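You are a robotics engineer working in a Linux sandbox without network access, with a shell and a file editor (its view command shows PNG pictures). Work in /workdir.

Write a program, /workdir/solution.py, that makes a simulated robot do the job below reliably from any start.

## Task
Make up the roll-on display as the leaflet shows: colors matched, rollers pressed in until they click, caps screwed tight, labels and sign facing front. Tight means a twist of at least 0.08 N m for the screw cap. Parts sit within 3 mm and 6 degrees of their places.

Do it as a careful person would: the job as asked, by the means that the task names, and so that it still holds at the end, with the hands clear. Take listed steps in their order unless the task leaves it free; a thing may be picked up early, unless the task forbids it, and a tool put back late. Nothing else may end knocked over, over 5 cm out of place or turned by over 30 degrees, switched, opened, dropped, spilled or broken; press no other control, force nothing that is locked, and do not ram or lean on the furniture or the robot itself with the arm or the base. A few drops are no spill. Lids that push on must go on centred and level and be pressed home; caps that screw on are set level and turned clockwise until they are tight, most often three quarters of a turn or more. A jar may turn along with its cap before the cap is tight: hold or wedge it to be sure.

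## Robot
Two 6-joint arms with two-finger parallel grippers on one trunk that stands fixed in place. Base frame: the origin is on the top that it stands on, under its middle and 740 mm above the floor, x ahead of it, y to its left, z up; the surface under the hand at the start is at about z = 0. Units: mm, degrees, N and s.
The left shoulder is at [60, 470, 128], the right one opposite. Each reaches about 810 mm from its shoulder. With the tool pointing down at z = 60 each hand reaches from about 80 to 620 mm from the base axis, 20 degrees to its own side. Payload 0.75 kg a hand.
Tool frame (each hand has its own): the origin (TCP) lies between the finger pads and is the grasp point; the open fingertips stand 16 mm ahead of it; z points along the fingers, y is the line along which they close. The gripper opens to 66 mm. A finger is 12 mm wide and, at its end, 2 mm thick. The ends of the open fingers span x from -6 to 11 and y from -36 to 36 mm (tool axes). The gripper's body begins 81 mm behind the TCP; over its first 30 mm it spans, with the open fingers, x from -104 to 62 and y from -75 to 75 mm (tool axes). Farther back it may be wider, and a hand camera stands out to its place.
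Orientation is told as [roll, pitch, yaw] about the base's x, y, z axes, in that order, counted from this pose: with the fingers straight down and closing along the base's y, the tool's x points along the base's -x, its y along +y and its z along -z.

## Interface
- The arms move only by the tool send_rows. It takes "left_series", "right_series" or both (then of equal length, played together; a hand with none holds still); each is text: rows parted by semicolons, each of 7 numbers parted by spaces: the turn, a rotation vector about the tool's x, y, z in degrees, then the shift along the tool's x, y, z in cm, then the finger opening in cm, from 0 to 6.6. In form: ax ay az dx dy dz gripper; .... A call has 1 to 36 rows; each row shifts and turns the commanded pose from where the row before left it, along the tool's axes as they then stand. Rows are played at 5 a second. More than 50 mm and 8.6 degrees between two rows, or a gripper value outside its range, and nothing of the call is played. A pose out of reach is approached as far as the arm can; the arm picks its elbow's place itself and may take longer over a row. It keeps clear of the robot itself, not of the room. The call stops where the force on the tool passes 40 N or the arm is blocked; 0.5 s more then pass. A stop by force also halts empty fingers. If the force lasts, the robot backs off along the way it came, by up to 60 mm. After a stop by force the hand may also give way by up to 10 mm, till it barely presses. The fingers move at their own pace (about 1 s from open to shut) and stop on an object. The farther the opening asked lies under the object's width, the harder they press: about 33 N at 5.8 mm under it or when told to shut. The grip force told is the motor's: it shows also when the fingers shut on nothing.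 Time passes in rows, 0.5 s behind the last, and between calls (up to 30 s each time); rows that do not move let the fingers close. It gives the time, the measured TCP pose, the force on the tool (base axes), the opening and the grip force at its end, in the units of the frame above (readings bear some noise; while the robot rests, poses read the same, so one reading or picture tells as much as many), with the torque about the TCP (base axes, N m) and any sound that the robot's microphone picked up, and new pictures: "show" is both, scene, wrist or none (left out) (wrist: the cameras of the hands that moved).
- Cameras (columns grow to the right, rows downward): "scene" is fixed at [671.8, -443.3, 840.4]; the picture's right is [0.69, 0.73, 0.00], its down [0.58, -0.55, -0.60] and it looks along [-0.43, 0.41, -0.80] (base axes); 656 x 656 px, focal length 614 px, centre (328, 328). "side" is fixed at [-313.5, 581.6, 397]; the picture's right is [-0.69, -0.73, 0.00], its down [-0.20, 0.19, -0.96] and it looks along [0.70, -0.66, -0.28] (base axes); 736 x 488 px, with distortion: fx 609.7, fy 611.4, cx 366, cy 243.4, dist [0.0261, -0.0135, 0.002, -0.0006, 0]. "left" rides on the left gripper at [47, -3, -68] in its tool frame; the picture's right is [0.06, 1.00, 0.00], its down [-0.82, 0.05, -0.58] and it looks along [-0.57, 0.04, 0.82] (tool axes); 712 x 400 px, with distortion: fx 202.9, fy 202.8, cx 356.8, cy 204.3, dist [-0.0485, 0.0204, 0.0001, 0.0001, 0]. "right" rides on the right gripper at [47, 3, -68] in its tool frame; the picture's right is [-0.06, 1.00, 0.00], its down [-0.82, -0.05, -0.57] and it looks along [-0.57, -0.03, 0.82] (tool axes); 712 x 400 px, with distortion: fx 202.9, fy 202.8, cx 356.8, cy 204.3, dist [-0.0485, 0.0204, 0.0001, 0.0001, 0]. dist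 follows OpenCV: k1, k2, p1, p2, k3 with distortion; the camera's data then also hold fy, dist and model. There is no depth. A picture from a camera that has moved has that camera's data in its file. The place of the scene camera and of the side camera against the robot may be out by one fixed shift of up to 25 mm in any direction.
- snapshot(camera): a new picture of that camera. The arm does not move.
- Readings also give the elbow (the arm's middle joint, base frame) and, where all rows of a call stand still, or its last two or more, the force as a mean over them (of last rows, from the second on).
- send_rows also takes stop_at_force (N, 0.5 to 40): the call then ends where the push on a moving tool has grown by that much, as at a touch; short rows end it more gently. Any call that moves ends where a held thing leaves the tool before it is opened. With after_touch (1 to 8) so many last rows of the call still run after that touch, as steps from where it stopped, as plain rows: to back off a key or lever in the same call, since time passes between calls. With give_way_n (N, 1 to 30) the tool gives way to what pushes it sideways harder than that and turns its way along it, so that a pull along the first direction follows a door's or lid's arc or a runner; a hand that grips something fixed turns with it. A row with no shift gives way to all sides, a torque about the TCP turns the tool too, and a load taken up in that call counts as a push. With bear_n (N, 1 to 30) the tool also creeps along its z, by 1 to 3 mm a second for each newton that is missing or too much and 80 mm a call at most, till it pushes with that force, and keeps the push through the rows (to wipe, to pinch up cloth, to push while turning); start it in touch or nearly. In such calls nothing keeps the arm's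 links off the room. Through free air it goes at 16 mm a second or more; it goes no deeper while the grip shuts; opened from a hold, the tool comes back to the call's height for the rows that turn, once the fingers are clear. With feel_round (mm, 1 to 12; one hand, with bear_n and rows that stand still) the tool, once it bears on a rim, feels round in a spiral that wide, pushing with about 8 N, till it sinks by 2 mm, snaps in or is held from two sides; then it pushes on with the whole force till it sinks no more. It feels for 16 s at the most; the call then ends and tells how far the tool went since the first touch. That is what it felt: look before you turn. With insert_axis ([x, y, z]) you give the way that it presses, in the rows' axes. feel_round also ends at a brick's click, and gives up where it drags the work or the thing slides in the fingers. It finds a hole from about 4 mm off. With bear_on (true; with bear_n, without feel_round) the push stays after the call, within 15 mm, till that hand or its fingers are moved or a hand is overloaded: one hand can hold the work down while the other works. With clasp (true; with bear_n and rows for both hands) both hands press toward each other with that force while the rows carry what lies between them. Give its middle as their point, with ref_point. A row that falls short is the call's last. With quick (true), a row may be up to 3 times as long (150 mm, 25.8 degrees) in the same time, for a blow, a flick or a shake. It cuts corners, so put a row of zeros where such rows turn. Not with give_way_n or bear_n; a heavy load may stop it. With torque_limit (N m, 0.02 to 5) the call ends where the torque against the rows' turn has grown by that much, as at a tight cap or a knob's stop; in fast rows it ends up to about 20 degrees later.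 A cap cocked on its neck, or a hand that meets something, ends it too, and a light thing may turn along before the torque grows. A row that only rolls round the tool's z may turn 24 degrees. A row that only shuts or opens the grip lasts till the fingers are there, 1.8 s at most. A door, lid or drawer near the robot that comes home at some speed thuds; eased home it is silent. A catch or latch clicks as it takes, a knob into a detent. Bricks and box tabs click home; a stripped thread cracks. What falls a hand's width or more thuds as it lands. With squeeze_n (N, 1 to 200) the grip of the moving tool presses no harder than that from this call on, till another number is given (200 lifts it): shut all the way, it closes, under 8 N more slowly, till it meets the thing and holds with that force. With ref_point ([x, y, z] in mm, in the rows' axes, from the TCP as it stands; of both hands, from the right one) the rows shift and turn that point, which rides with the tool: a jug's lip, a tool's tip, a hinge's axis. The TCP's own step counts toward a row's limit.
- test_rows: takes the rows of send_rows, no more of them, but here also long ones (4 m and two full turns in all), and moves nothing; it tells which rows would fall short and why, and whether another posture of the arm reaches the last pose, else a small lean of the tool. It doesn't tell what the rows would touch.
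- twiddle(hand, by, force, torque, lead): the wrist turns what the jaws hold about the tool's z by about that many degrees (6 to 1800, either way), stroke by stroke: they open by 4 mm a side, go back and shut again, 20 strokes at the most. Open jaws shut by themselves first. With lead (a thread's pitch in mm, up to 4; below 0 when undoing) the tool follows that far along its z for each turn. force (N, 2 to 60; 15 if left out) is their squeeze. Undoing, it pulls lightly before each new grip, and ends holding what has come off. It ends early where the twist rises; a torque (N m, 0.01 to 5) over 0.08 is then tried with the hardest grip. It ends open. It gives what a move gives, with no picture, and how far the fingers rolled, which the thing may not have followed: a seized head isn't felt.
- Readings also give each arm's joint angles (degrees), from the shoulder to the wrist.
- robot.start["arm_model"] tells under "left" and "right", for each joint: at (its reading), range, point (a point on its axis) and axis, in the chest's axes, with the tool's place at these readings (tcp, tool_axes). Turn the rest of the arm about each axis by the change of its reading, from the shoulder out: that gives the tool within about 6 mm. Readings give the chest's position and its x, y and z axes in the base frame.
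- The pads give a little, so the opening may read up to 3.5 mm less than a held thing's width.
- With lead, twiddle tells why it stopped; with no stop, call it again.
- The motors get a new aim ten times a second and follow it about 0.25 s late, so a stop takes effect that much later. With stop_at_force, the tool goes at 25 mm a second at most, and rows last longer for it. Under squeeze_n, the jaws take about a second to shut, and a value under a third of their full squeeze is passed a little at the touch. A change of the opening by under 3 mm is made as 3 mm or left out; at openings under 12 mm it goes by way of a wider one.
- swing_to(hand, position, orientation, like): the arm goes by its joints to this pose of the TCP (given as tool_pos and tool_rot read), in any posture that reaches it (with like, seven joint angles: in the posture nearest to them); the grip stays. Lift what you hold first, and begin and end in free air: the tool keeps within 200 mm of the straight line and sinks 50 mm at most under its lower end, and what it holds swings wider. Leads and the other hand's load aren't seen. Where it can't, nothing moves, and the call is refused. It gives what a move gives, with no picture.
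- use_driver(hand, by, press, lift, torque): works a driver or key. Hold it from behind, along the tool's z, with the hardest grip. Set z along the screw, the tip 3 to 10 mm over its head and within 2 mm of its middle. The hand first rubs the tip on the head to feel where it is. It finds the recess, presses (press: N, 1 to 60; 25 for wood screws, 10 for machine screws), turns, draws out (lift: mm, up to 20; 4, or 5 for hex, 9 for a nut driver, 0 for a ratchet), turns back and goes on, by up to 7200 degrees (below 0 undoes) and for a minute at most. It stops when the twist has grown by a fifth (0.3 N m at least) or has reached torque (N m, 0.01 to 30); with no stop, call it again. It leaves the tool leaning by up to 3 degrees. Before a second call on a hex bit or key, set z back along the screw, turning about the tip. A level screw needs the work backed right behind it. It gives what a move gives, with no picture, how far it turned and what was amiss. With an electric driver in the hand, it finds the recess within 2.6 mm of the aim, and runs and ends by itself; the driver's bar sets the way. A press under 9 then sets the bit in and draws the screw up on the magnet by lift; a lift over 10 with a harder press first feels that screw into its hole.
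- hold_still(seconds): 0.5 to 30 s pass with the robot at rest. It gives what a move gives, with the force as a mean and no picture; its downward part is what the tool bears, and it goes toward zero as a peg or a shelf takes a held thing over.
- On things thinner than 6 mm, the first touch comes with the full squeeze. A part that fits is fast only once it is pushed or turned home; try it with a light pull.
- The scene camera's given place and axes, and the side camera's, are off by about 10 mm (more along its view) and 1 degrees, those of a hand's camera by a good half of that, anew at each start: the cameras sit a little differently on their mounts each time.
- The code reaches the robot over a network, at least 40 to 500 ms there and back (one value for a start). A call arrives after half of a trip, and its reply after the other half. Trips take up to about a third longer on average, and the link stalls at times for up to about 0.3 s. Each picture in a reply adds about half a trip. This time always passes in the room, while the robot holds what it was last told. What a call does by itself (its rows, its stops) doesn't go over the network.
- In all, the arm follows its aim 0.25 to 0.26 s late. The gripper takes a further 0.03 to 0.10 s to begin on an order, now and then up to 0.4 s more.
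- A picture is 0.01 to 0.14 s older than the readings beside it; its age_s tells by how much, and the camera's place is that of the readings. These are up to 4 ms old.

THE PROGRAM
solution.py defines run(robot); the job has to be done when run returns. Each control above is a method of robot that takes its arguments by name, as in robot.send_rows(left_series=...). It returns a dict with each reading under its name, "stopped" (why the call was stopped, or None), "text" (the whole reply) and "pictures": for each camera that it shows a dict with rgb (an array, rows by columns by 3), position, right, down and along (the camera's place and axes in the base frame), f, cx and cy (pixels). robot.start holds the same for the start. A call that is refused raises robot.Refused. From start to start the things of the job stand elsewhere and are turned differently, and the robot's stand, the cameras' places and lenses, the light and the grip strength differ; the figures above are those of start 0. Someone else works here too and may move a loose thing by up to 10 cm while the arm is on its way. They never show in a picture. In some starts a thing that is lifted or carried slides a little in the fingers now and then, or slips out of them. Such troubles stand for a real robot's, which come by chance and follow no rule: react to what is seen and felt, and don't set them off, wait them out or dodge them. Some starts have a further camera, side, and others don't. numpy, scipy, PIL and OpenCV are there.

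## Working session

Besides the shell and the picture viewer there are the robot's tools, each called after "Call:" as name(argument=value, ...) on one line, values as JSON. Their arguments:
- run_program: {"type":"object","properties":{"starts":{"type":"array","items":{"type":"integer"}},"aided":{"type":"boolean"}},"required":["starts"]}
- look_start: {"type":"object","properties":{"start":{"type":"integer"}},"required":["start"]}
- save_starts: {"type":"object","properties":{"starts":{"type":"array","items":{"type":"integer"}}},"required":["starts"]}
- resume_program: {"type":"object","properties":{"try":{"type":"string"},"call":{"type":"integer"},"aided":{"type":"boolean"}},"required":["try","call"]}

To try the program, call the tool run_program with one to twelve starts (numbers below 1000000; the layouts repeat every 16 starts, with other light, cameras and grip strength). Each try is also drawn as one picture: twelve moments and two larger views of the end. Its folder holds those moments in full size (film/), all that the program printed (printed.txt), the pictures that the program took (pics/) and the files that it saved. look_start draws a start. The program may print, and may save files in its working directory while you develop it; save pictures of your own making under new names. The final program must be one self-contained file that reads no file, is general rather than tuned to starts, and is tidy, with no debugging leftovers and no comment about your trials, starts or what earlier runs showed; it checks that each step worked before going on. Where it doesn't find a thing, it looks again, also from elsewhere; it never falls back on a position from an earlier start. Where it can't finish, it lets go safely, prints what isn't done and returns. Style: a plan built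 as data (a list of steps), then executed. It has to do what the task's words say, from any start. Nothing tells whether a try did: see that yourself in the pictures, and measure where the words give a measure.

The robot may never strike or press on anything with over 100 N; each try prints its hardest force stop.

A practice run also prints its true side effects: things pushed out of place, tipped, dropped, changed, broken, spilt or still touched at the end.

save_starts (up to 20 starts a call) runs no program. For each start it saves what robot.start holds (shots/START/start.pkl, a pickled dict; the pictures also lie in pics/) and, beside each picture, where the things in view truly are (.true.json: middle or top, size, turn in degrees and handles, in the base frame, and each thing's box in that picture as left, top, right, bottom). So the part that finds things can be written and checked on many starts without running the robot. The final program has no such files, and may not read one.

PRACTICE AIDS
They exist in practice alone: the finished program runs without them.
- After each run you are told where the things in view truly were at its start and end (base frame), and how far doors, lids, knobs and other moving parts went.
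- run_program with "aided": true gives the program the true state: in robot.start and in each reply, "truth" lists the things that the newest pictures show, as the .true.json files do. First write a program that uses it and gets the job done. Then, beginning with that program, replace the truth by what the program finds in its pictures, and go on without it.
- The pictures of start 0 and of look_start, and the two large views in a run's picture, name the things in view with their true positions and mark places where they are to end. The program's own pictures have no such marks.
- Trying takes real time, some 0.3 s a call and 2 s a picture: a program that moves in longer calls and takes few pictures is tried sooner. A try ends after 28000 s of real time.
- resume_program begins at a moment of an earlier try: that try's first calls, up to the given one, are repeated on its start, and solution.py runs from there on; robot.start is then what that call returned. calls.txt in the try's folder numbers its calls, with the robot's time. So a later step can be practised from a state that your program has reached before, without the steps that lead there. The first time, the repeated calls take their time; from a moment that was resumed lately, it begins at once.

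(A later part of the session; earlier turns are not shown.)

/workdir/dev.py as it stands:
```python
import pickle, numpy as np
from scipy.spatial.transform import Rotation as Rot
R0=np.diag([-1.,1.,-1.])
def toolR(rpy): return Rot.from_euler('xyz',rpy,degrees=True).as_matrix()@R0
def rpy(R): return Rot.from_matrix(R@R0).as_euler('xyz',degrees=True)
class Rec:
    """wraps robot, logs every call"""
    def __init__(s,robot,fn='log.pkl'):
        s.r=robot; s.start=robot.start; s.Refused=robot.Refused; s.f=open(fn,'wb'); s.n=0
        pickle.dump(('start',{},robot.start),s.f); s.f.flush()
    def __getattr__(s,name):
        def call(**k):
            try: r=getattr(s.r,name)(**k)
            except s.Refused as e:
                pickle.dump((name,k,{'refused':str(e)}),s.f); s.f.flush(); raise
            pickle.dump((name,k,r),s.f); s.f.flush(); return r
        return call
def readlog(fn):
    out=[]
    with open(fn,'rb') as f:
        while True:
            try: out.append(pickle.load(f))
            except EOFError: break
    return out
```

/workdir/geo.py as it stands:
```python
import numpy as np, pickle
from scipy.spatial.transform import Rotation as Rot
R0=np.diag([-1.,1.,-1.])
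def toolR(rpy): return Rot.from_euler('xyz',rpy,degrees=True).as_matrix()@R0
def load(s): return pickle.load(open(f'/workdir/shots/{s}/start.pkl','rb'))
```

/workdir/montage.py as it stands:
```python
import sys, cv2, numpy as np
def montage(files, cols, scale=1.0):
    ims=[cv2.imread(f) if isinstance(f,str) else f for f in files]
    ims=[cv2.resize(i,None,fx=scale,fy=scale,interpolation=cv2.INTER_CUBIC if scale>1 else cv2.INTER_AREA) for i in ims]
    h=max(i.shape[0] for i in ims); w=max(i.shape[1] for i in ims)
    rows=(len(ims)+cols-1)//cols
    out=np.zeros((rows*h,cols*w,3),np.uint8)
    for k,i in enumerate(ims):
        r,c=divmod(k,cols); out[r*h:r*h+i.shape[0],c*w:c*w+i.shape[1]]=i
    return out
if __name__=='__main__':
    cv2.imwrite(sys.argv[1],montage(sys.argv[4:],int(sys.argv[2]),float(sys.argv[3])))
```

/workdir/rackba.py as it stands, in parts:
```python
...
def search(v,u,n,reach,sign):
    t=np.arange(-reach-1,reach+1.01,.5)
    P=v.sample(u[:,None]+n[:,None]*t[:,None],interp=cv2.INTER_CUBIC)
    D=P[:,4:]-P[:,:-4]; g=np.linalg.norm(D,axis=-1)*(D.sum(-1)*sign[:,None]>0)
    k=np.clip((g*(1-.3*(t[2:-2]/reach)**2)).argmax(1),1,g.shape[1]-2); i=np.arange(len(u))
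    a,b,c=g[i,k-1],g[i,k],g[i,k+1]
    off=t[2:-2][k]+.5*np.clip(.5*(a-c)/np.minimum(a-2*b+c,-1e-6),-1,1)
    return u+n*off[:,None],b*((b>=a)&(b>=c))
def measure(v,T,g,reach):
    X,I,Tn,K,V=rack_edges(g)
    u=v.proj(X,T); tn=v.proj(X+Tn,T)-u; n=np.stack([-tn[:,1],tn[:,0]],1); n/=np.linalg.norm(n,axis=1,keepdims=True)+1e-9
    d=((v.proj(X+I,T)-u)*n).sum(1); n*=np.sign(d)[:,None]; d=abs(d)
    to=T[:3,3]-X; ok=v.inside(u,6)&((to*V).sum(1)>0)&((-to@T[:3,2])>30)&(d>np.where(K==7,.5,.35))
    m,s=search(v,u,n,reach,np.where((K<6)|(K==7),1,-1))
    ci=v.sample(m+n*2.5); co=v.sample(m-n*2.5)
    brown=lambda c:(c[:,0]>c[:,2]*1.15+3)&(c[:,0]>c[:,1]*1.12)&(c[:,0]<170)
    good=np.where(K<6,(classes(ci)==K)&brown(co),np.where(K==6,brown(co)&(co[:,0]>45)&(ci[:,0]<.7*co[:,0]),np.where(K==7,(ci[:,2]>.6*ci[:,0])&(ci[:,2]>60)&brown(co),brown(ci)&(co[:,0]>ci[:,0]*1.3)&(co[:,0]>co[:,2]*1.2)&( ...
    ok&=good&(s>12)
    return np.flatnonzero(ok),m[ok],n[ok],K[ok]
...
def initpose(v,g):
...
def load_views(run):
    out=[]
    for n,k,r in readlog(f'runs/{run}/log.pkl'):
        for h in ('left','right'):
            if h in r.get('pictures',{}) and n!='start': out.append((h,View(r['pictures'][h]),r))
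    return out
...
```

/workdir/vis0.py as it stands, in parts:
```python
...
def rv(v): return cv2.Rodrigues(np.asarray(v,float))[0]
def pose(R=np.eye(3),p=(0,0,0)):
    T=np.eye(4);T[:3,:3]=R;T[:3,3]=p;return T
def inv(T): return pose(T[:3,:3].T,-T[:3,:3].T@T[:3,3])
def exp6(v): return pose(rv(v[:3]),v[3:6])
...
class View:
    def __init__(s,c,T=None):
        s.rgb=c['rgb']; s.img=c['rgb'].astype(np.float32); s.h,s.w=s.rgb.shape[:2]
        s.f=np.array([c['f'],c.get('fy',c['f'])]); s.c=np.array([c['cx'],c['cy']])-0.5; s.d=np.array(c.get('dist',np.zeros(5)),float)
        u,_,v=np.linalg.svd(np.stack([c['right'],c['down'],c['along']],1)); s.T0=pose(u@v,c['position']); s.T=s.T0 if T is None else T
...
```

View /workdir/v/m1.png

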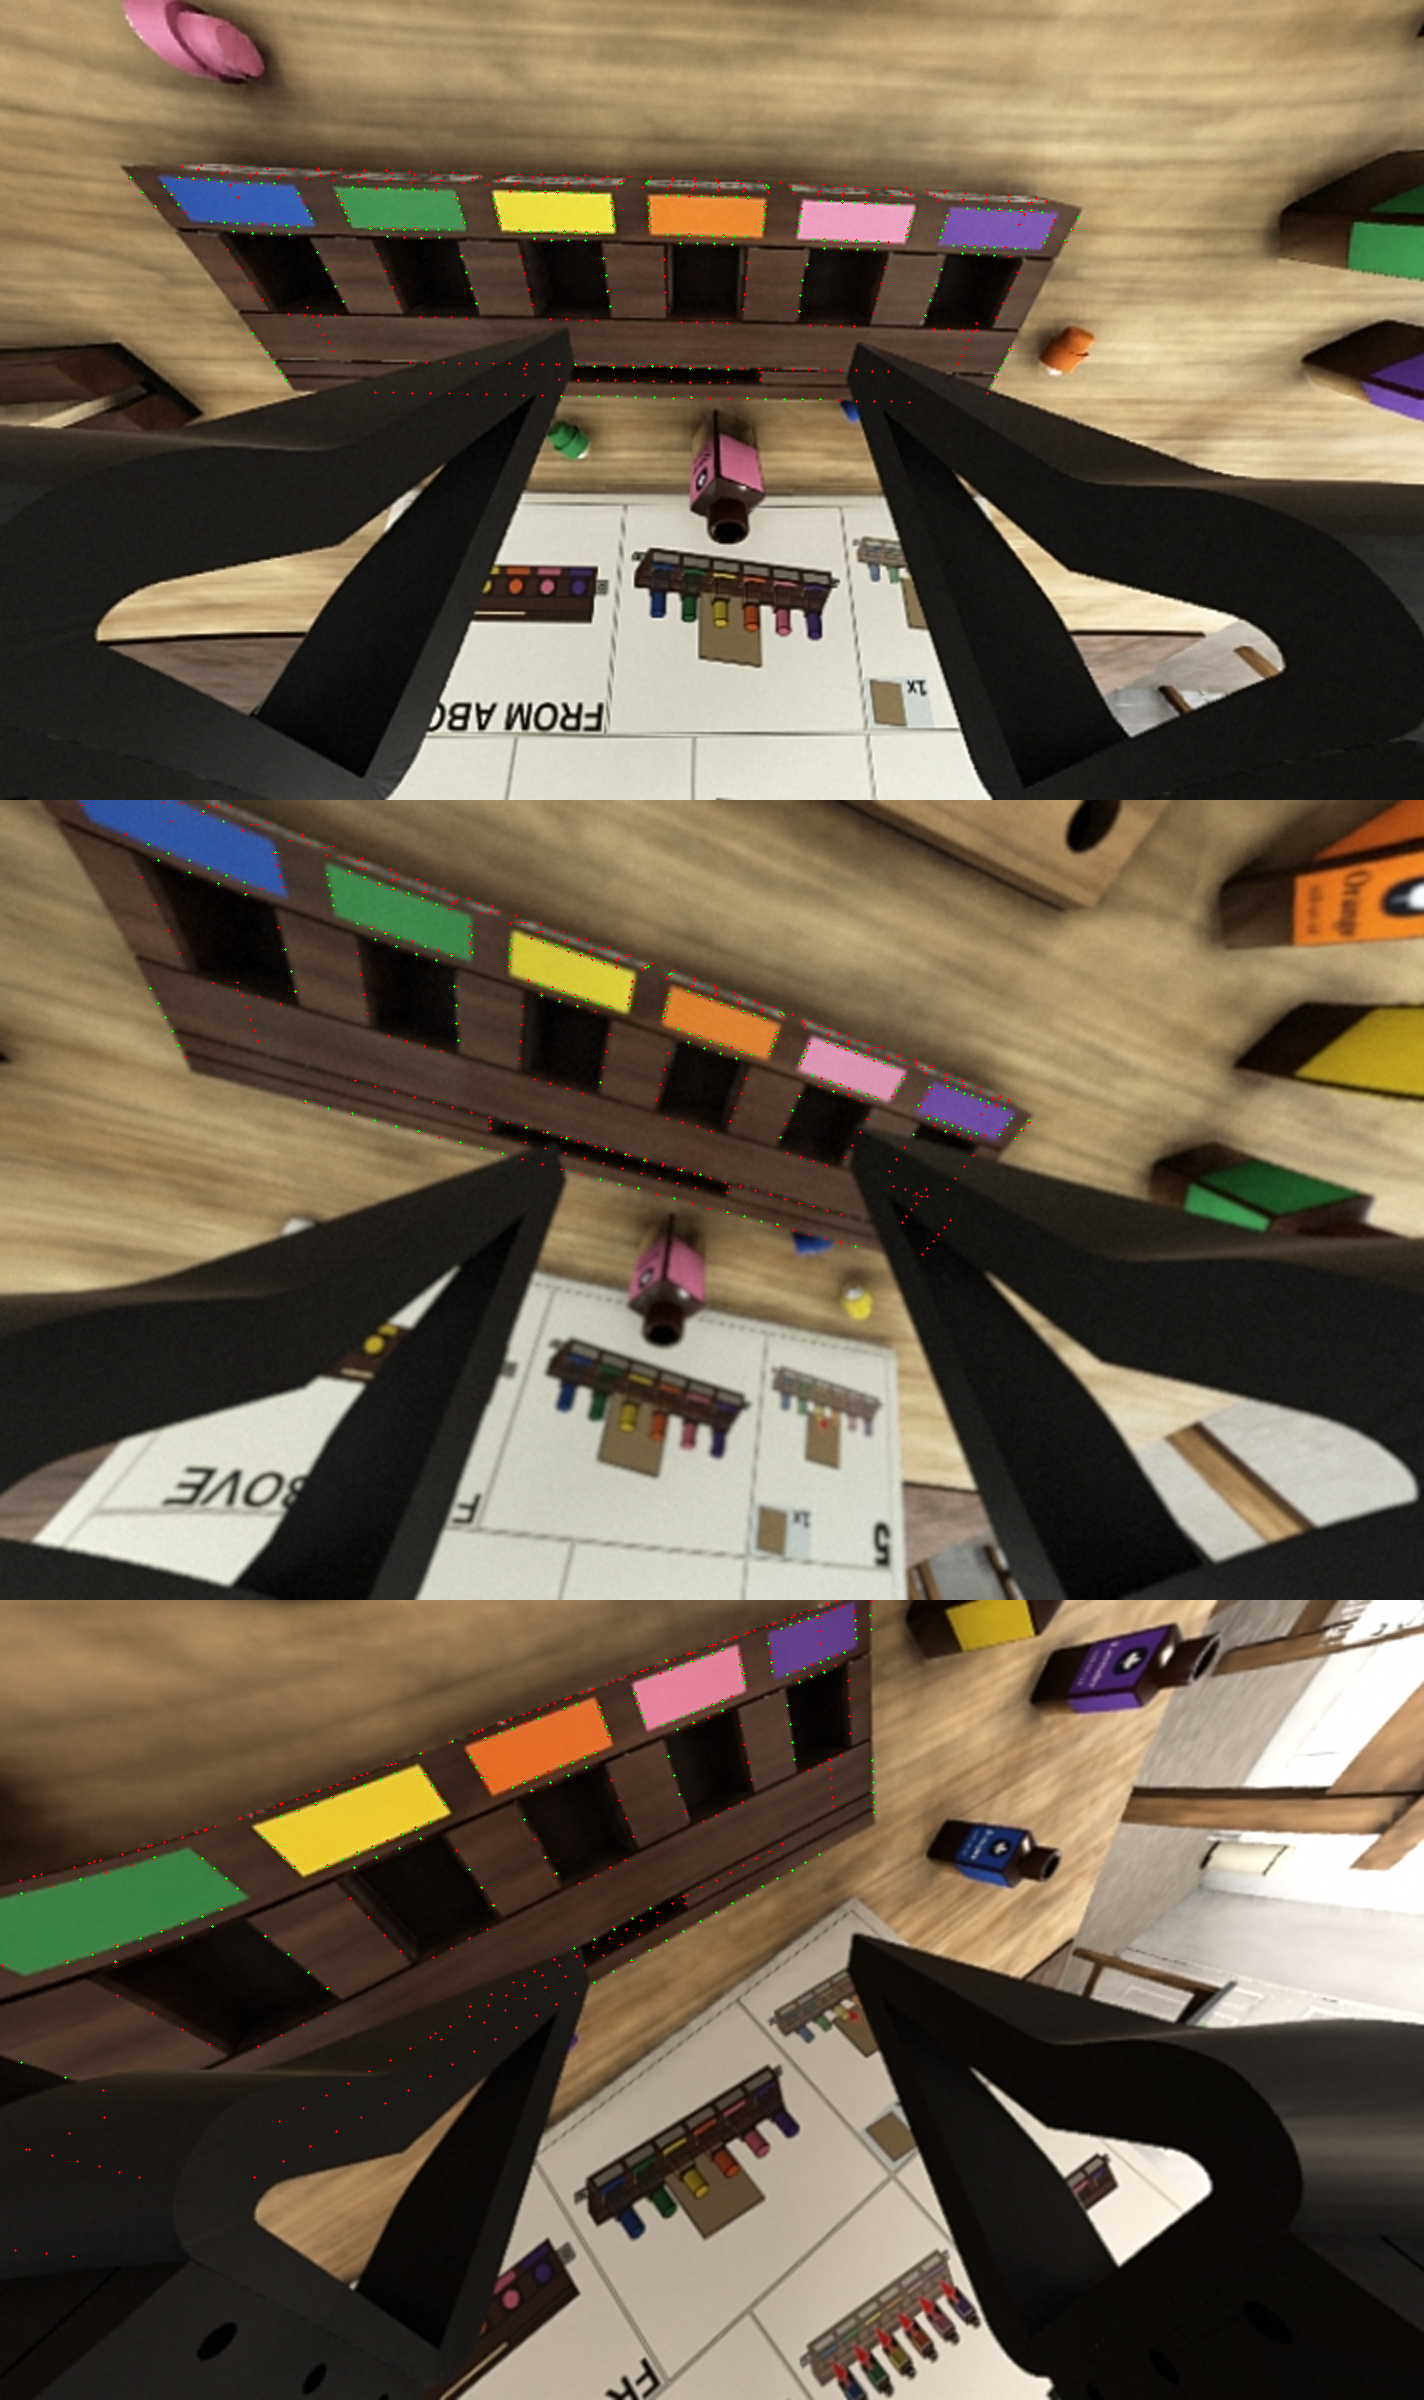

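```bash
cd /workdir; sed -i 's|P=v.sample(u\[:,None\]+n\[:,None\]\*t\[:,None\],interp=cv2.INTER_CUBIC)|P=v.sample(u[:,None]+n[:,None]*t[:,None],v.lin,interp=cv2.INTER_CUBIC)|; s|ok&=good&(s>12)|ok\&=good\&(s>3)|' rackba.py
sed -i "s|s.h,s.w=s.rgb.shape\[:2\]|s.h,s.w=s.rgb.shape[:2]; s.lin=255*(s.img/255)**2.2|" vis0.py
sed -i "s|^G=dict.*|G=dict(pitch=58.,H=30.,px=-27.,pw=14.,pl=44.,pk=34.,sx=44.3,sw=8.8,sl=114.,front=-36.3,back=58.,half=176.,lw=48.,l0=8.,l1=24.,bias=0.)|" rackba.py
python3 rackba.py | tail -1
cat > kin0.py <<'E'
from vis0 import *
from dev import toolR
AX=np.array([[0,0,1],[0,1,0],[0,1,0],[0,0,1],[0,1,0],[0,0,1]],float)
LINK=np.array([[0,0,0],[0,0,0],[59.55,0,300],[0,0,200],[0,0,100],[0,0,104.75]],float); TCP=95.
def q_of(h,r):
    q=np.radians(np.array(r[h+'_joint angles'])[[0,1,3,4,5,6]])
    return q*([-1,1,1,-1,1,-1] if h=='left' else 1)
def frames(h,q):
    T=pose(p=[60,470 if h=='left' else -470,128]); out=[]
    for a,l,x in zip(AX,LINK,q): T=T@pose(rv(a*x),l); out.append(T)
    return out+[T@pose(p=[0,0,TCP])]
def fk(h,q): return frames(h,q)[-1]
def jac(h,q):
    F=frames(h,q); A=np.array([f[:3,:3]@a for f,a in zip(F,AX)])
    return np.vstack([A.T,np.cross(A,F[-1][:3,3]-np.array([f[:3,3] for f in F[:6]])).T])
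def qfine(h,r):
    q0=q_of(h,r); T=pose(toolR(r[h+'_tool_rot']),r[h+'_tool_pos']); F=fk(h,q0)
    e=np.r_[Rot.from_matrix(T[:3,:3]@F[:3,:3].T).as_rotvec(),T[:3,3]-F[:3,3]]; W=np.array([573]*3+[10]*3)
    return q0+np.linalg.lstsq(np.vstack([jac(h,q0)*W[:,None],np.eye(6)*573]),np.r_[e*W,np.zeros(6)],rcond=None)[0]
def cam0(h):
    s=1 if h=='left' else -1
    al=np.array([-.5736,.0344*s,.8184]); r=np.array([.06*s,.998,0]); u,_,v=np.linalg.svd(np.stack([r,np.cross(al,r),al],1))
    return pose(u@v,[47,-2.85*s,-68.5])
E
cat > k2.py <<'E'
from kin0 import *
import pickle
from scipy.optimize import least_squares
np.set_printoptions(precision=2,suppress=True,linewidth=200)
g,D=pickle.load(open('rackba.pkl','rb'))
for run in ['start0','start6','start10']:
    d=[(h,qfine(h,r),T,r) for rn,h,r,T in D if rn.endswith(run)]
    def res(x,model):
        F=pose(rv([0,0,x[2]]),[x[0],x[1],0]); out=[]
        for h,q,T,r in d:
            p=x[4:34] if h=='left' else x[34:]
            Fr=frames(h,q); dq=p[6:12]*(model>0)
            if model>1:
                ext=lambda i,P:np.cross(P-Fr[i][:3,3],[0,0,-1])@(Fr[i][:3,:3]@AX[i])/300
                G=Fr[6][:3,3]*.2+Fr[5][:3,3]*.8
                dq=dq+np.array([0,ext(1,G)*p[12]+ext(1,Fr[2][:3,3])*p[16],ext(2,G)*p[13],ext(3,G)*p[14],ext(4,G)*p[15],0])
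            C=fk(h,q+dq)@cam0(h)@exp6(p[:6]); T=T.copy(); T[:3,3]*=1+x[3]
            W=F@T; A=W@inv(cam0(h))@pose(p=[0,0,50]);B=C@inv(cam0(h))@pose(p=[0,0,50])
            out.append(np.r_[np.degrees(Rot.from_matrix(W[:3,:3]@C[:3,:3].T).as_rotvec())*3,A[:3,3]-B[:3,3]])
        return np.r_[np.ravel(out),x[4:]*.3*np.tile([1]*3+[.01]*3+[1]*24,2),x[3]*10]
    for model in (0,1,2):
        o=least_squares(res,np.r_[370,0,0,0,np.zeros(60)],args=(model,),loss='soft_l1',f_scale=.7,x_scale='jac'); x=o.x
        R=o.fun[:6*len(d)].reshape(-1,6)/[3,3,3,1,1,1]
        print(run,model,len(d),'rack',x[:2],np.degrees(x[2]).round(2),'scale',x[3].round(4),'rms',np.sqrt((R**2).mean(0)))
        if model:
            for p in (x[4:34],x[34:]): print('   he',np.degrees(p[:3]),p[3:6],'dq',np.degrees(p[6:12]),'sag',np.degrees(p[12:17]))
E
python3 k2.py
```

```text
{'pitch': 58.0, 'H': 30.12, 'px': -27.08, 'pw': 13.92, 'pl': 43.88, 'pk': 34.25, 'sx': 44.31, 'sw': 8.86, 'sl': 114.3, 'front': -36.3, 'back': 58.04, 'half': 176.02, 'lw': 47.85, 'l0': 7.81, 'l1': 23.57, 'bias': 0.02} [0.1, 0.08, 0.07, 0.08, 0.08, 0.11, 0.15, 0.11, 0.1]
start0 0 55 rack [351.19 -30.75] 0.26 scale 0.0031 rms [0.44 0.46 0.27 1.27 0.81 1.32]
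start0 1 55 rack [352.57 -28.49] 0.07 scale 0.0028 rms [0.12 0.14 0.09 0.61 0.22 0.98]
   he [-0.41 -0.16  0.4 ] [ 0.39 -1.13 -0.47] dq [-0.22 -0.14  0.44  1.2  -0.82  0.6 ] sag [-0. -0. -0.  0. -0.]
   he [-0.28 -0.47  0.32] [ 2.61 -1.32  3.15] dq [-0.17 -0.24  0.36  0.84 -1.33  1.26] sag [0. 0. 0. 0. 0.]
start0 2 55 rack [352.65 -28.57] 0.06 scale 0.0027 rms [0.12 0.14 0.09 0.61 0.22 0.98]
   he [-0.38 -0.18  0.46] [ 0.33 -1.07 -0.3 ] dq [-0.22 -0.64  0.54  1.21 -0.84  0.54] sag [ 0.45 -0.09 -0.11  0.14 -0.41]
   he [-0.28 -0.47  0.33] [ 2.6  -1.28  3.06] dq [-0.18 -0.12  0.17  0.83 -1.35  1.25] sag [-0.11  0.21 -0.11 -0.29  0.1 ]
start6 0 50 rack [351.64 -33.82] -0.71 scale 0.007 rms [1.49 1.05 1.09 2.53 2.55 3.09]
start6 1 50 rack [351.85 -29.87] 0.41 scale 0.0019 rms [0.09 0.17 0.09 0.65 0.26 0.54]
   he [-0.29  0.48 -0.27] [ 3.36 -3.3  -8.09] dq [ 2.54 -0.69  0.62 -5.78  0.4   0.43] sag [ 0.  0. -0.  0. -0.]
   he [ 0.08 -0.94  1.37] [ 0.56 -0.83 -6.36] dq [ 0.38 -0.02  0.23 -0.63 -1.04  1.88] sag [0. 0. 0. 0. 0.]
start6 2 50 rack [351.49 -30.29] 0.38 scale 0.0025 rms [0.09 0.17 0.08 0.65 0.23 0.51]
   he [-0.27  0.49 -0.23] [ 3.18 -3.58 -7.7 ] dq [ 2.5  -0.36 -0.34 -5.77  0.47  0.38] sag [-0.43  0.92  0.46 -0.39  0.49]
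   he [ 0.05 -0.97  1.41] [ 0.6  -0.81 -6.64] dq [ 0.38  0.08  0.24 -0.61 -1.08  1.86] sag [-0.28  0.17 -0.17 -0.45  0.42]
start10 0 48 rack [351.89 -27.96] -0.83 scale 0.0063 rms [0.83 1.24 0.61 1.83 1.76 1.81]
start10 1 48 rack [353.16 -34.14] -0.4 scale 0.0011 rms [0.07 0.09 0.06 0.24 0.14 0.31]
   he [-0.65 -1.15  0.52] [-0.2   3.22 -5.81] dq [ 0.64 -0.22 -0.06 -3.19 -1.57  1.04] sag [ 0.  0.  0. -0.  0.]
   he [-0.38  0.16  0.34] [-0.01 -5.4   3.38] dq [ 0.1  -0.09  0.27 -1.85 -0.09  0.22] sag [0. 0. 0. 0. 0.]
start10 2 48 rack [353.02 -34.39] -0.41 scale 0.0013 rms [0.07 0.09 0.06 0.24 0.13 0.3 ]
   he [-0.65 -1.16  0.54] [-0.22  3.24 -5.86] dq [ 0.62 -0.36  0.23 -3.19 -1.58  1.01] sag [ 0.16 -0.3  -0.05  0.3  -0.16]
   he [-0.39  0.14  0.39] [-0.02 -5.51  3.47] dq [ 0.1   0.36 -0.33 -1.85 -0.04  0.18] sag [-0.51  0.62  0.18 -0.55  0.55]
```

```bash
cd /workdir; cat > k3.py <<'E'
from rackba import *
from geo import load
for s in range(16):
    Fs=[]
    for ss in (s,s+16):
        d=load(ss)
        for cam in d['pictures']:
            o=initpose(View(d['pictures'][cam]),G)
            if o: Fs.append([*o[1][:2,3],np.degrees(np.arctan2(o[1][1,0],o[1][0,0]))])
    F=np.median(Fs,0); P=np.array([F[:2]+rv([0,0,np.radians(F[2])])[:2,:2]@[0,(2.5-i)*58] for i in range(6)])
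    dl=np.linalg.norm(P-[60,470],axis=1); dr=np.linalg.norm(P-[60,-470],axis=1)
    print(s,len(Fs),F.round(0),np.minimum(dl,dr).round(0),''.join('LR'[int(a>b)] for a,b in zip(dl,dr)))
E
python3 k3.py
python3 - <<'E'
import sys; sys.path.insert(0,'/workdir')
from rackba import *
from montage import montage
V=load_views('006_start10')
ims=[ (255*(v.rgb[...,::-1]/255)**.55).astype(np.uint8) for h,v,r in V if h=='left'][:5]
print([r['left_opening'] for h,v,r in V if h=='left'][:5])
V=load_views('006_start6')
ims+=[ (255*(v.rgb[...,::-1]/255)**.55).astype(np.uint8) for h,v,r in V if h=='left'][:5]
cv2.imwrite('v/m1.png',montage([ims[i] for i in (0,5,2,7,4,9)],2,1.4))
E
```

```text
0 7 [349. -34.   1.] [459. 506. 547. 499. 454. 412.] LLRRRR
1 5 [352. -44.  -0.] [471. 517. 541. 493. 447. 405.] LLRRRR
2 6 [352. -31.   0.] [460. 506. 552. 504. 458. 415.] LLRRRR
3 4 [ 399. -114.    0.] [554. 558. 513. 471. 433. 400.] LRRRRR
4 8 [308. -93.   1.] [485. 526. 475. 427. 382. 341.] LRRRRR
5 7 [ 409. -104.    1.] [552. 571. 527. 485. 448. 415.] LRRRRR
6 7 [353. -26.  -0.] [457. 503. 551. 508. 462. 419.] LLLRRR
7 6 [393. -85.   0.] [528. 574. 532. 488. 447. 411.] LLRRRR
8 5 [346. -40.  -0.] [464. 511. 541. 493. 447. 404.] LLRRRR
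9 8 [404. -70.  -0.] [524. 569. 550. 506. 465. 428.] LLRRRR
10 8 [351. -21.   0.] [452. 498. 546. 511. 465. 422.] LLLRRR
11 5 [396. -59.  -0.] [510. 555. 553. 509. 467. 428.] LLRRRR
12 7 [402. -26.   0.] [490. 533. 579. 538. 495. 455.] LLLRRR
13 6 [391. -95.  -1.] [536. 569. 522. 478. 438. 401.] LRRRRR
14 7 [395. -95.  -0.] [538. 571. 525. 481. 442. 406.] LRRRRR
15 7 [350. -33.  -1.] [462. 508. 549. 500. 454. 410.] LLRRRR
[66.1, 49.9, 35.1, 20.0, 0.0]
```

View /workdir/v/m1.png

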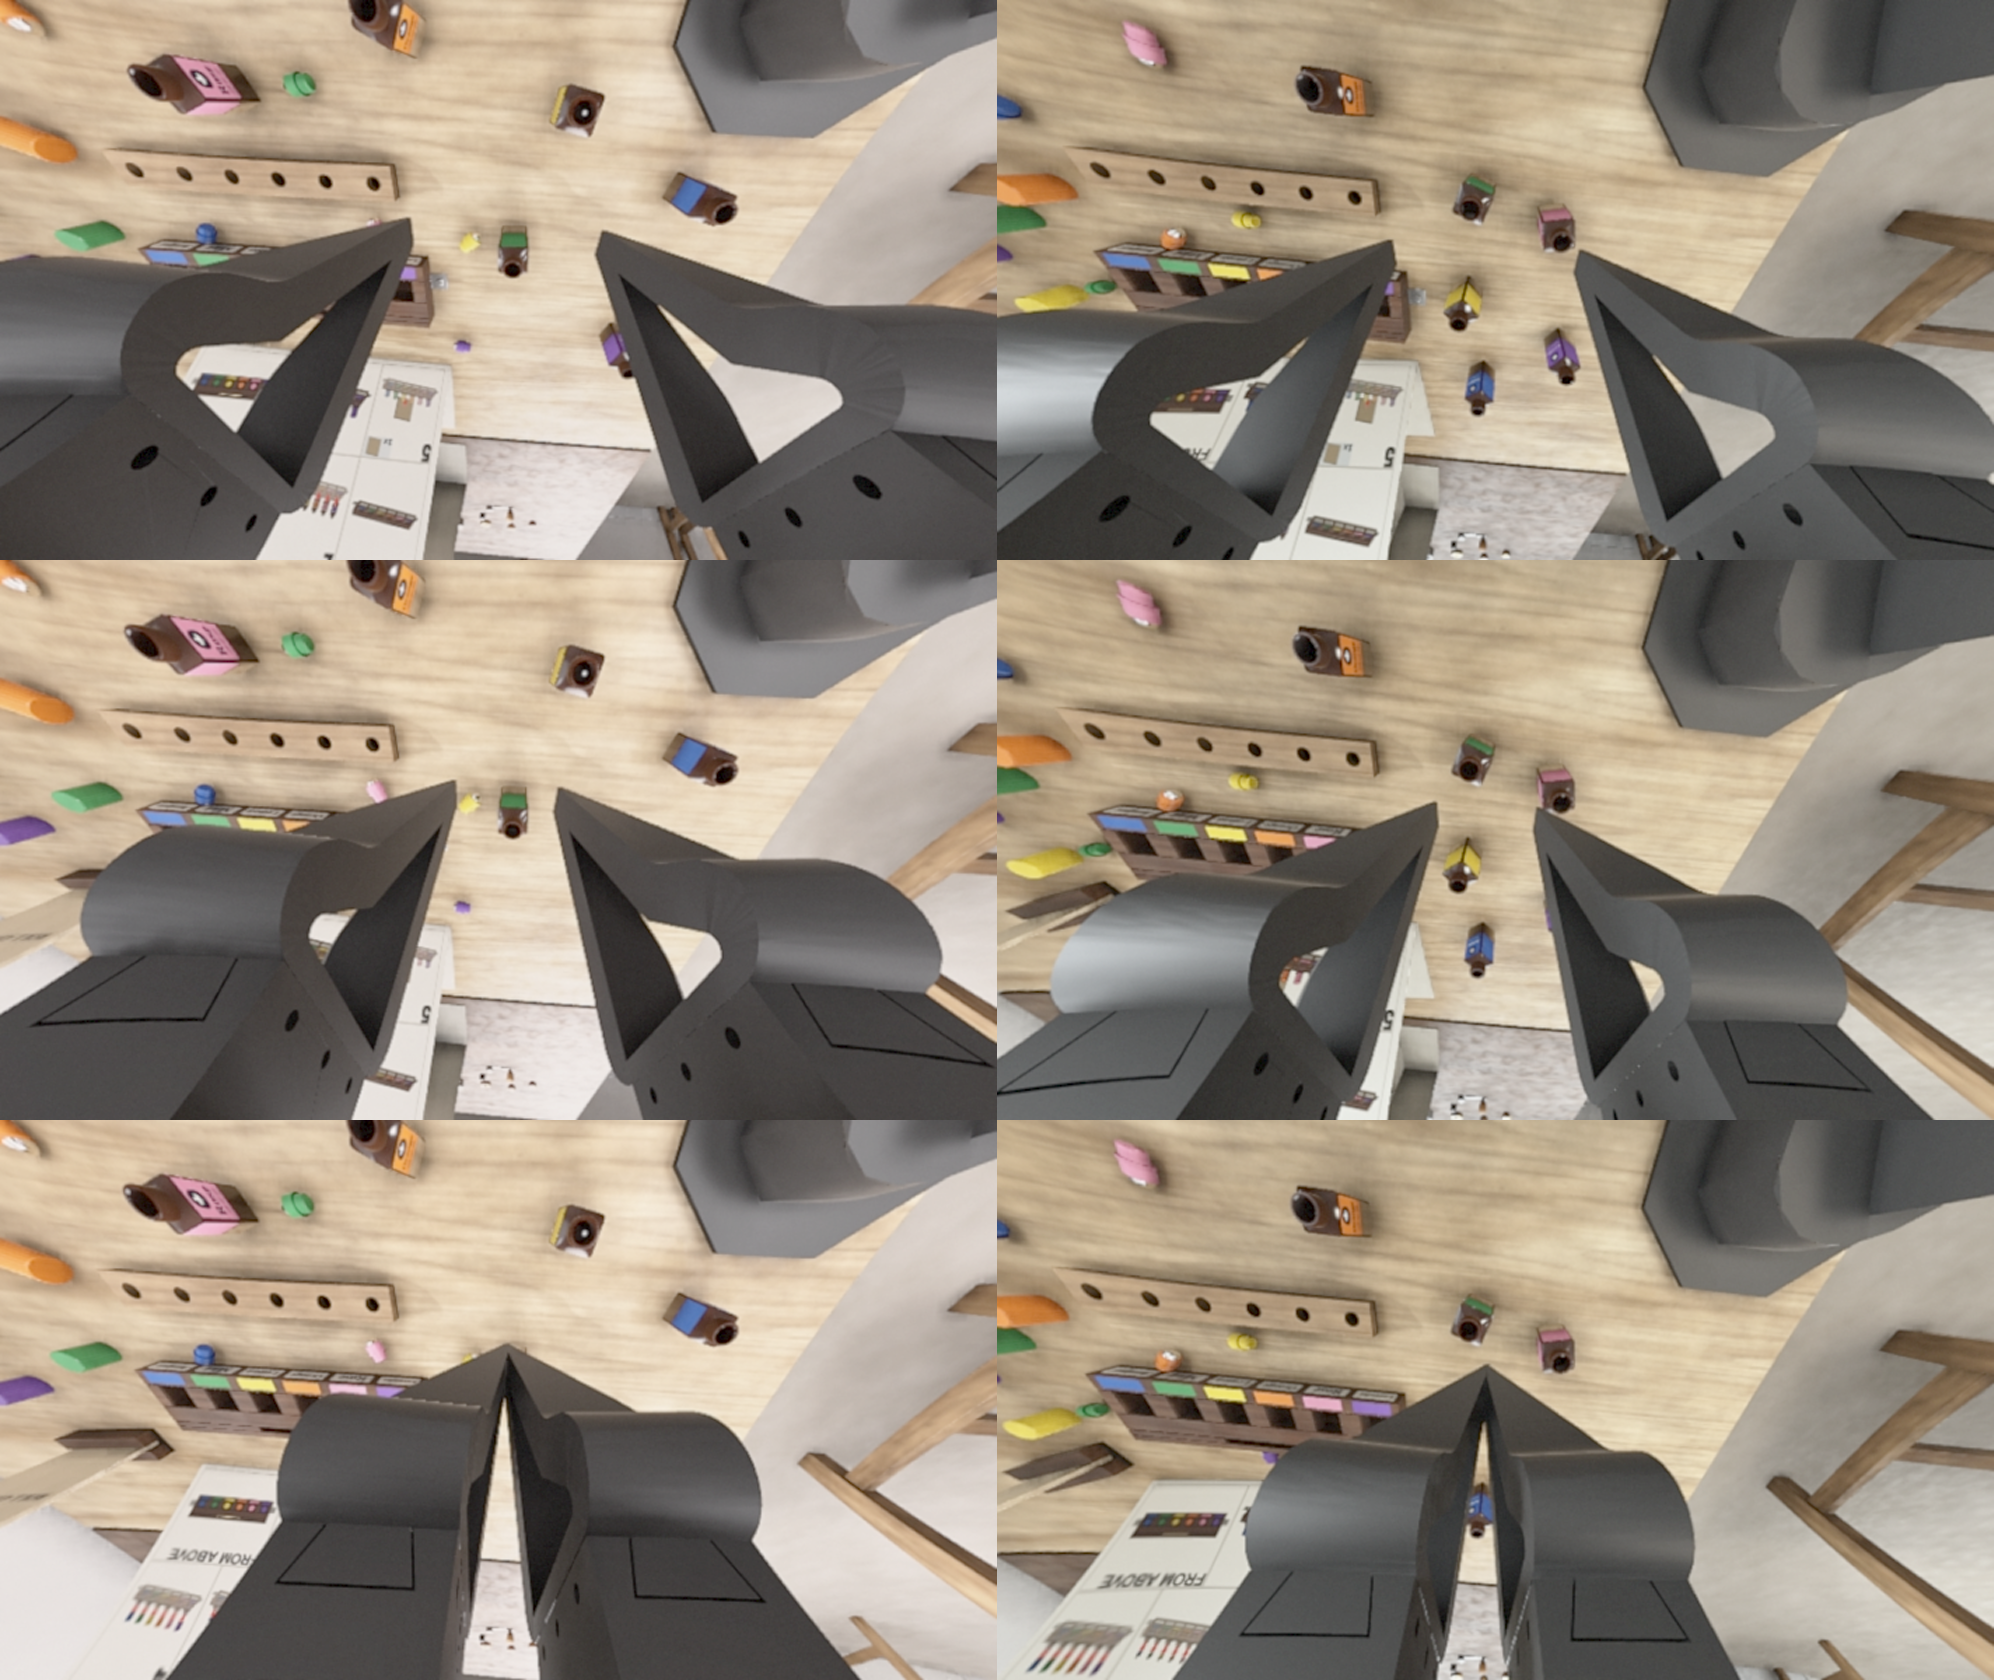

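```bash
cd /workdir; cat >> kin0.py <<'E'
def ik(h,T,q0):
    q=np.array(q0,float)
    for _ in range(50):
        F=fk(h,q); e=np.r_[Rot.from_matrix(T[:3,:3]@F[:3,:3].T).as_rotvec(),T[:3,3]-F[:3,3]]
        if np.abs(e*([200]*3+[1]*3)).max()<1e-4: break
        W=np.array([200]*3+[1]*3); J=jac(h,q)*W[:,None]
        d=np.linalg.solve(J.T@J+np.eye(6)*1,J.T@(e*W)); q+=d*min(1,.3/abs(d).max())
    return q
def row(A,B,g):
    D=inv(A)@B
    return ' '.join(f'{x:.4f}' for x in [*np.degrees(Rot.from_matrix(D[:3,:3]).as_rotvec()),*(D[:3,3]/10),g])
E
cat > solution.py <<'E'
import sys; sys.path.insert(0,'/workdir')
from dev import *
from kin0 import *
def run(robot):
    robot=Rec(robot); data=[]
    rng=np.random.default_rng(2)
    for h,s in (('left',1),('right',-1)):
        robot.swing_to(hand=h,position=[280,s*420,300],orientation=[0,0,0])
    for h,s in (('left',1),('right',-1)):
      for p,o in [([250,s*300,200],[0,0,0]),([300,s*20,150],[0,0,0]),([250,s*150,150],[0,-35,0]),([250,s*150,150],[-35,0,60])]:
        r=robot.swing_to(hand=h,position=p,orientation=o); T=pose(toolR(o),p); qc=ik(h,T,q_of(h,r))
        def step(dq,n=3):
            nonlocal qc
            rows=[row(fk(h,qc+dq*k/n),fk(h,qc+dq*(k+1)/n),6.6) for k in range(n)]; qc=qc+dq
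            r=robot.send_rows(**{h+'_series':';'.join(rows)}); data.append((h,'move',dq,qc,qfine(h,r),r))
            r=robot.hold_still(seconds=1); data.append((h,'hold',dq,qc,qfine(h,r),r))
        for sg in ([1,1,1,1,1,1],[1,-1,1,-1,-1,1]):
            a=np.radians([2,2,2,4,4,4])*sg
            for k in (1,-2,.1,.2,.2,.2,.2,.2,.2,.2,.5,-1): step(a*k)
      robot.swing_to(hand=h,position=[280,s*420,300],orientation=[0,0,0])
    pickle.dump(data,open('fr.pkl','wb'))
E
```

```text
(no output)
```

Call:
run_program(starts=[0,6])

```text
start 0: the program ran to its end; ended at 616 s after 396 calls; force stops 0; side effects: none; picture: runs/007_start0/film.png
truly, at the start (base frame, mm): lavender oil bottle middle [389.0, 362.0, 38.0], turned -126.0 degrees; rose oil bottle middle [455.0, 13.0, 38.0], turned -28.0 degrees; orange oil bottle middle [214.0, 190.0, 38.0], turned 60.0 degrees; lemon oil bottle middle [252.0, 262.0, 38.0], turned 94.0 degrees; mint oil bottle middle [318.0, 281.0, 38.0], turned -136.0 degrees; juniper oil bottle middle [498.0, 329.0, 38.0], turned 65.0 degrees; wooden sign middle [431.0, -367.0, 76.0], turned -83.0 degrees; roller plug middle [92.0, -247.0, 9.0], turned 52.0 degrees; screw cap middle [344.0, -364.0, 17.0], turned -128.0 degrees; roller plug middle [279.0, -177.0, 9.0], turned -29.0 degrees; screw cap middle [142.0, -363.0, 17.0], turned -100.0 degrees; roller plug middle [388.0, 196.0, 9.0], turned -7.0 degrees; screw cap middle [249.0, -263.0, 17.0], turned -86.0 degrees; roller plug middle [463.0, 144.0, 9.0], turned -138.0 degrees; screw cap middle [307.0, -447.0, 17.0], turned -125.0 degrees; roller plug middle [457.0, -81.0, 9.0], turned 33.0 degrees
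truly, at the end (base frame, mm): lavender oil bottle middle [389.0, 362.0, 38.0], turned -126.0 degrees; rose oil bottle middle [455.0, 13.0, 38.0], turned -28.0 degrees; orange oil bottle middle [214.0, 190.0, 38.0], turned 60.0 degrees; lemon oil bottle middle [252.0, 262.0, 38.0], turned 94.0 degrees; mint oil bottle middle [318.0, 281.0, 38.0], turned -136.0 degrees; juniper oil bottle middle [498.0, 329.0, 38.0], turned 65.0 degrees; wooden sign middle [431.0, -367.0, 76.0], turned -83.0 degrees; roller plug middle [92.0, -247.0, 9.0], turned 52.0 degrees; screw cap middle [344.0, -364.0, 17.0], turned -128.0 degrees; roller plug middle [279.0, -177.0, 9.0], turned -29.0 degrees; screw cap middle [142.0, -363.0, 17.0], turned -100.0 degrees; roller plug middle [388.0, 196.0, 9.0], turned -7.0 degrees; screw cap middle [249.0, -263.0, 17.0], turned -86.0 degrees; roller plug middle [463.0, 144.0, 9.0], turned -138.0 degrees; screw cap middle [307.0, -447.0, 17.0], turned -125.0 degrees; roller plug middle [457.0, -81.0, 9.0], turned 33.0 degrees

start 6: the program ran to its end; ended at 566 s after 396 calls; force stops 0; side effects: none; picture: runs/007_start6/film.png
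truly, at the start (base frame, mm): lavender oil bottle middle [396.0, 352.0, 38.0], turned -33.0 degrees; rose oil bottle middle [229.0, 309.0, 38.0], turned 103.0 degrees; orange oil bottle middle [134.0, 109.0, 38.0], turned 178.0 degrees; lemon oil bottle middle [330.0, 222.0, 38.0], turned 132.0 degrees; mint oil bottle middle [209.0, 228.0, 38.0], turned 71.0 degrees; juniper oil bottle middle [470.0, 251.0, 38.0], turned -48.0 degrees; wooden sign middle [488.0, -346.0, 76.0], turned -67.0 degrees; roller plug middle [430.0, -53.0, 9.0], turned -117.0 degrees; screw cap middle [345.0, -359.0, 17.0], turned -57.0 degrees; roller plug middle [118.0, -64.0, 9.0], turned -82.0 degrees; screw cap middle [349.0, -493.0, 17.0], turned -64.0 degrees; roller plug middle [296.0, -132.0, 9.0], turned -138.0 degrees; screw cap middle [254.0, -235.0, 17.0], turned -62.0 degrees; roller plug middle [265.0, -37.0, 9.0], turned -26.0 degrees; screw cap middle [402.0, -317.0, 17.0], turned -123.0 degrees; roller plug middle [382.0, -265.0, 9.0], turned -75.0 degrees
truly, at the end (base frame, mm): lavender oil bottle middle [396.0, 352.0, 38.0], turned -33.0 degrees; rose oil bottle middle [229.0, 309.0, 38.0], turned 103.0 degrees; orange oil bottle middle [134.0, 109.0, 38.0], turned 178.0 degrees; lemon oil bottle middle [330.0, 222.0, 38.0], turned 132.0 degrees; mint oil bottle middle [209.0, 228.0, 38.0], turned 71.0 degrees; juniper oil bottle middle [470.0, 251.0, 38.0], turned -48.0 degrees; wooden sign middle [488.0, -346.0, 76.0], turned -67.0 degrees; roller plug middle [430.0, -53.0, 9.0], turned -117.0 degrees; screw cap middle [345.0, -359.0, 17.0], turned -57.0 degrees; roller plug middle [118.0, -64.0, 9.0], turned -82.0 degrees; screw cap middle [349.0, -493.0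, 17.0], turned -64.0 degrees; roller plug middle [296.0, -132.0, 9.0], turned -138.0 degrees; screw cap middle [254.0, -235.0, 17.0], turned -62.0 degrees; roller plug middle [265.0, -37.0, 9.0], turned -26.0 degrees; screw cap middle [402.0, -317.0, 17.0], turned -123.0 degrees; roller plug middle [382.0, -265.0, 9.0], turned -75.0 degrees
```

```bash
cd /workdir; python3 - <<'E'
import pickle,numpy as np
np.set_printoptions(precision=2,suppress=True,linewidth=220,sign=' ',floatmode='fixed')
d=pickle.load(open('runs/007_start0/fr.pkl','rb'))
for i in range(48,96,2):
    a,b=d[i],d[i+1]
    print(np.degrees(a[2][[0,1,2,3]]),np.degrees(a[3]-a[4]),np.degrees(b[4]-a[4]))
for run in ('007_start0','007_start6'):
  d=pickle.load(open(f'runs/{run}/fr.pkl','rb'))
  for k in range(8):
    e=d[k*48:(k+1)*48]; u=np.degrees([x[3]-x[4] for x in e[::2]]); dq=np.array([x[2] for x in e[::2]])
    big=abs(dq[:,0])>np.radians(1.9)
    up=np.array([np.mean(u[big&(dq[:,j]>0),j]) for j in range(6)]); dn=np.array([np.mean(u[big&(dq[:,j]<0),j]) for j in range(6)])
    print(run,e[0][0][0],np.degrees(e[0][3]).astype(int),'mid',(up+dn)/2,'half',(up-dn)/2)
E
```

```text
[ 2.00  2.00  2.00  4.00] [ 0.32 -0.59  0.52  0.27  0.21  0.57] [ 0.04  0.01  0.18  0.07 -0.00  0.02]
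[-4.00 -4.00 -4.00 -8.00] [-0.09 -2.38 -1.58 -0.22 -0.10 -0.34] [-0.02 -0.20 -0.01 -0.11 -0.56 -0.15]
[ 0.20  0.20  0.20  0.40] [ 0.12 -1.96 -1.00 -0.03  0.20  0.23] [-0.02 -0.06 -0.05  0.03  0.01  0.04]
[ 0.40  0.40  0.40  0.80] [ 0.13 -1.47 -0.50  0.12 -0.00  0.19] [ 0.01  0.00 -0.09  0.05  0.08  0.00]
[ 0.40  0.40  0.40  0.80] [ 0.28 -1.07 -0.21  0.00 -0.22  0.22] [ 0.03  0.02 -0.02  0.01 -0.02  0.01]
[ 0.40  0.40  0.40  0.80] [ 0.18 -0.68  0.08  0.18  0.20  0.12] [ 0.03  0.03  0.03 -0.01  0.07  0.01]
[ 0.40  0.40  0.40  0.80] [ 0.15 -0.62  0.07  0.06 -0.11  0.11] [ 0.04  0.00  0.15 -0.01 -0.03  0.02]
[ 0.40  0.40  0.40  0.80] [ 0.01 -0.29  0.04  0.40  0.16 -0.01] [ 0.02  0.09  0.05 -0.01  0.03  0.01]
[ 0.40  0.40  0.40  0.80] [ 0.17 -0.26 -0.33  0.06  0.40  0.17] [ 0.03  0.10 -0.03 -0.04  0.12 -0.03]
[ 0.40  0.40  0.40  0.80] [ 0.10 -0.27  0.01  0.39  0.29 -0.02] [-0.00  0.06  0.03  0.07  0.09 -0.00]
[ 1.00  1.00  1.00  2.00] [ 0.15 -0.48  0.37  0.19  0.27  0.14] [ 0.01  0.01  0.28  0.09 -0.01  0.00]
[-2.00 -2.00 -2.00 -4.00] [-0.25 -2.44 -0.99 -0.05 -0.33 -0.11] [-0.07 -0.07 -0.26 -0.07 -0.01 -0.09]
[ 2.00 -2.00  2.00 -4.00] [ 0.29 -2.74  0.01 -0.40 -0.09  0.20] [ 0.04 -0.05  0.05 -0.08 -0.02  0.02]
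[-4.00  4.00 -4.00  8.00] [-0.15 -0.46 -0.45  0.31 -0.14 -0.10] [-0.06  0.07 -0.20  0.15  0.19 -0.08]
[ 0.20 -0.20  0.20 -0.40] [ 0.12 -0.78  0.03 -0.22 -0.59  0.38] [ 0.01 -0.00  0.04  0.00 -0.05  0.00]
[ 0.40 -0.40  0.40 -0.80] [ 0.24 -1.20 -0.15 -0.22 -0.10  0.41] [ 0.02 -0.01  0.09 -0.04 -0.04  0.01]
[ 0.40 -0.40  0.40 -0.80] [ 0.15 -1.57  0.08  0.05 -0.42  0.41] [ 0.05  0.00  0.03 -0.12 -0.01  0.03]
[ 0.40 -0.40  0.40 -0.80] [ 0.27 -1.99  0.17 -0.29 -0.44  0.52] [ 0.01 -0.03  0.07  0.00 -0.02  0.00]
[ 0.40 -0.40  0.40 -0.80] [ 0.25 -2.31 -0.30 -0.31  0.08  0.46] [ 0.02 -0.05  0.09 -0.02 -0.04 -0.04]
[ 0.40 -0.40  0.40 -0.80] [ 0.21 -2.62 -0.01 -0.25 -0.54  0.58] [ 0.02 -0.05 -0.01 -0.04 -0.03  0.01]
[ 0.40 -0.40  0.40 -0.80] [ 0.29 -2.79  0.08 -0.32 -0.31  0.51] [ 0.03 -0.09  0.09  0.01 -0.01  0.01]
[ 0.40 -0.40  0.40 -0.80] [ 0.17 -2.77 -0.03 -0.33 -0.34  0.39] [ 0.02 -0.09  0.09 -0.02 -0.05  0.01]
[ 1.00 -1.00  1.00 -2.00] [ 0.18 -2.71 -0.06 -0.31 -0.43  0.30] [ 0.01 -0.16  0.09 -0.03 -0.20  0.01]
[-2.00  2.00 -2.00  4.00] [-0.23 -0.52 -1.48  0.13  0.52 -0.38] [-0.06  0.01 -0.06  0.10  0.02 -0.08]
007_start0 l [-39 -17 117   3  88 -37] mid [-0.12 -0.62 -0.42  0.06 -0.12 -0.07] half [ 0.21  0.78  0.50  0.25  0.31  0.41]
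007_start0 l [-59  34  59   3  93 -57] mid [ 0.06 -1.52 -0.43  0.00  0.01  0.08] half [ 0.24  1.00  0.70  0.23  0.18  0.31]
007_start0 l [-74   0 116  42  68 -89] mid [-0.07 -0.92 -0.32  0.30  0.05 -0.03] half [ 0.22  1.01  0.64  0.35  0.32  0.29]
007_start0 l [ -68   -8  126   37   47 -146] mid [-0.08 -0.80 -0.51  0.16  0.19  0.03] half [ 0.23  0.89  0.55  0.31  0.37  0.28]
007_start0 r [ 43 -17 117   4  88  45] mid [ 0.00 -0.65 -0.34 -0.01  0.04 -0.02] half [ 0.25  0.73  0.52  0.26  0.41  0.31]
007_start0 r [ 63  34  59   4  93  65] mid [ 0.07 -1.49 -0.32 -0.09 -0.04  0.14] half [ 0.14  1.11  0.29  0.14  0.46  0.19]
007_start0 r [ 78   0 116 -34  68  97] mid [ 0.02 -0.87 -0.24 -0.29 -0.02  0.20] half [ 0.19  0.90  0.38  0.37  0.37  0.24]
007_start0 r [ 78  10 102 -29  86  28] mid [-0.00 -1.03 -0.34 -0.19  0.08  0.17] half [ 0.19  0.95  0.55  0.24  0.24  0.21]
007_start6 l [-39 -17 117   4  88 -37] mid [-0.09 -0.62 -0.33  0.01  0.04 -0.06] half [ 0.18  0.79  0.52  0.24  0.21  0.20]
007_start6 l [-59  34  59   3  93 -57] mid [-0.03 -1.59 -0.41 -0.07  0.05  0.01] half [ 0.14  1.14  0.35  0.25  0.50  0.27]
007_start6 l [-74   0 116  42  68 -89] mid [ 0.03 -0.94 -0.32  0.22 -0.03 -0.08] half [ 0.24  0.95  0.47  0.11  0.34  0.30]
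007_start6 l [ -68   -8  126   37   47 -146] mid [-0.13 -0.74 -0.44  0.19 -0.00 -0.07] half [ 0.17  0.84  0.51  0.18  0.49  0.22]
007_start6 r [ 43 -17 117   3  88  45] mid [-0.02 -0.84 -0.26  0.00  0.00  0.03] half [ 0.18  0.95  0.53  0.24  0.38  0.23]
007_start6 r [ 63  34  59   4  93  65] mid [ 0.01 -1.52 -0.40 -0.04 -0.02  0.04] half [ 0.19  1.21  0.42  0.21  0.44  0.23]
007_start6 r [ 78   0 116 -34  68  97] mid [-0.07 -0.97 -0.33 -0.21 -0.03 -0.08] half [ 0.21  1.01  0.57  0.34  0.50  0.24]
007_start6 r [ 78  10 102 -29  86  28] mid [-0.00 -1.07 -0.31 -0.22 -0.07  0.13] half [ 0.29  0.98  0.64  0.34  0.28  0.38]
```

```bash
cd /workdir; cat > solution.py <<'E'
import sys; sys.path.insert(0,'/workdir')
from dev import *
from kin0 import *
def run(robot):
    robot=Rec(robot); data=[]
    h='left'; p=[300,120,170]; o=[0,0,0]
    r=robot.swing_to(hand=h,position=p,orientation=o); T=pose(toolR(o),p); qc=ik(h,T,q_of(h,r))
    def step(dq,n=1,z=0):
        nonlocal qc
        rows=[row(fk(h,qc+dq*k/n),fk(h,qc+dq*(k+1)/n),6.6) for k in range(n)]+['0 0 0 0 0 0 6.6']*z; qc=qc+dq
        r=robot.send_rows(**{h+'_series':';'.join(rows)}); data.append((h,'move',dq,qc,qfine(h,r),r))
    a=np.radians(np.ones(6))
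    for rep in range(2):
        step(-a*4,3); step(a*3,3)
        for k in range(16): step(a*.15,1,rep*2)
        for k in range(6): step(a*0)
        step(-a*1.4)
    pickle.dump(data,open('fr.pkl','wb'))
E
```

```text
(no output)
```

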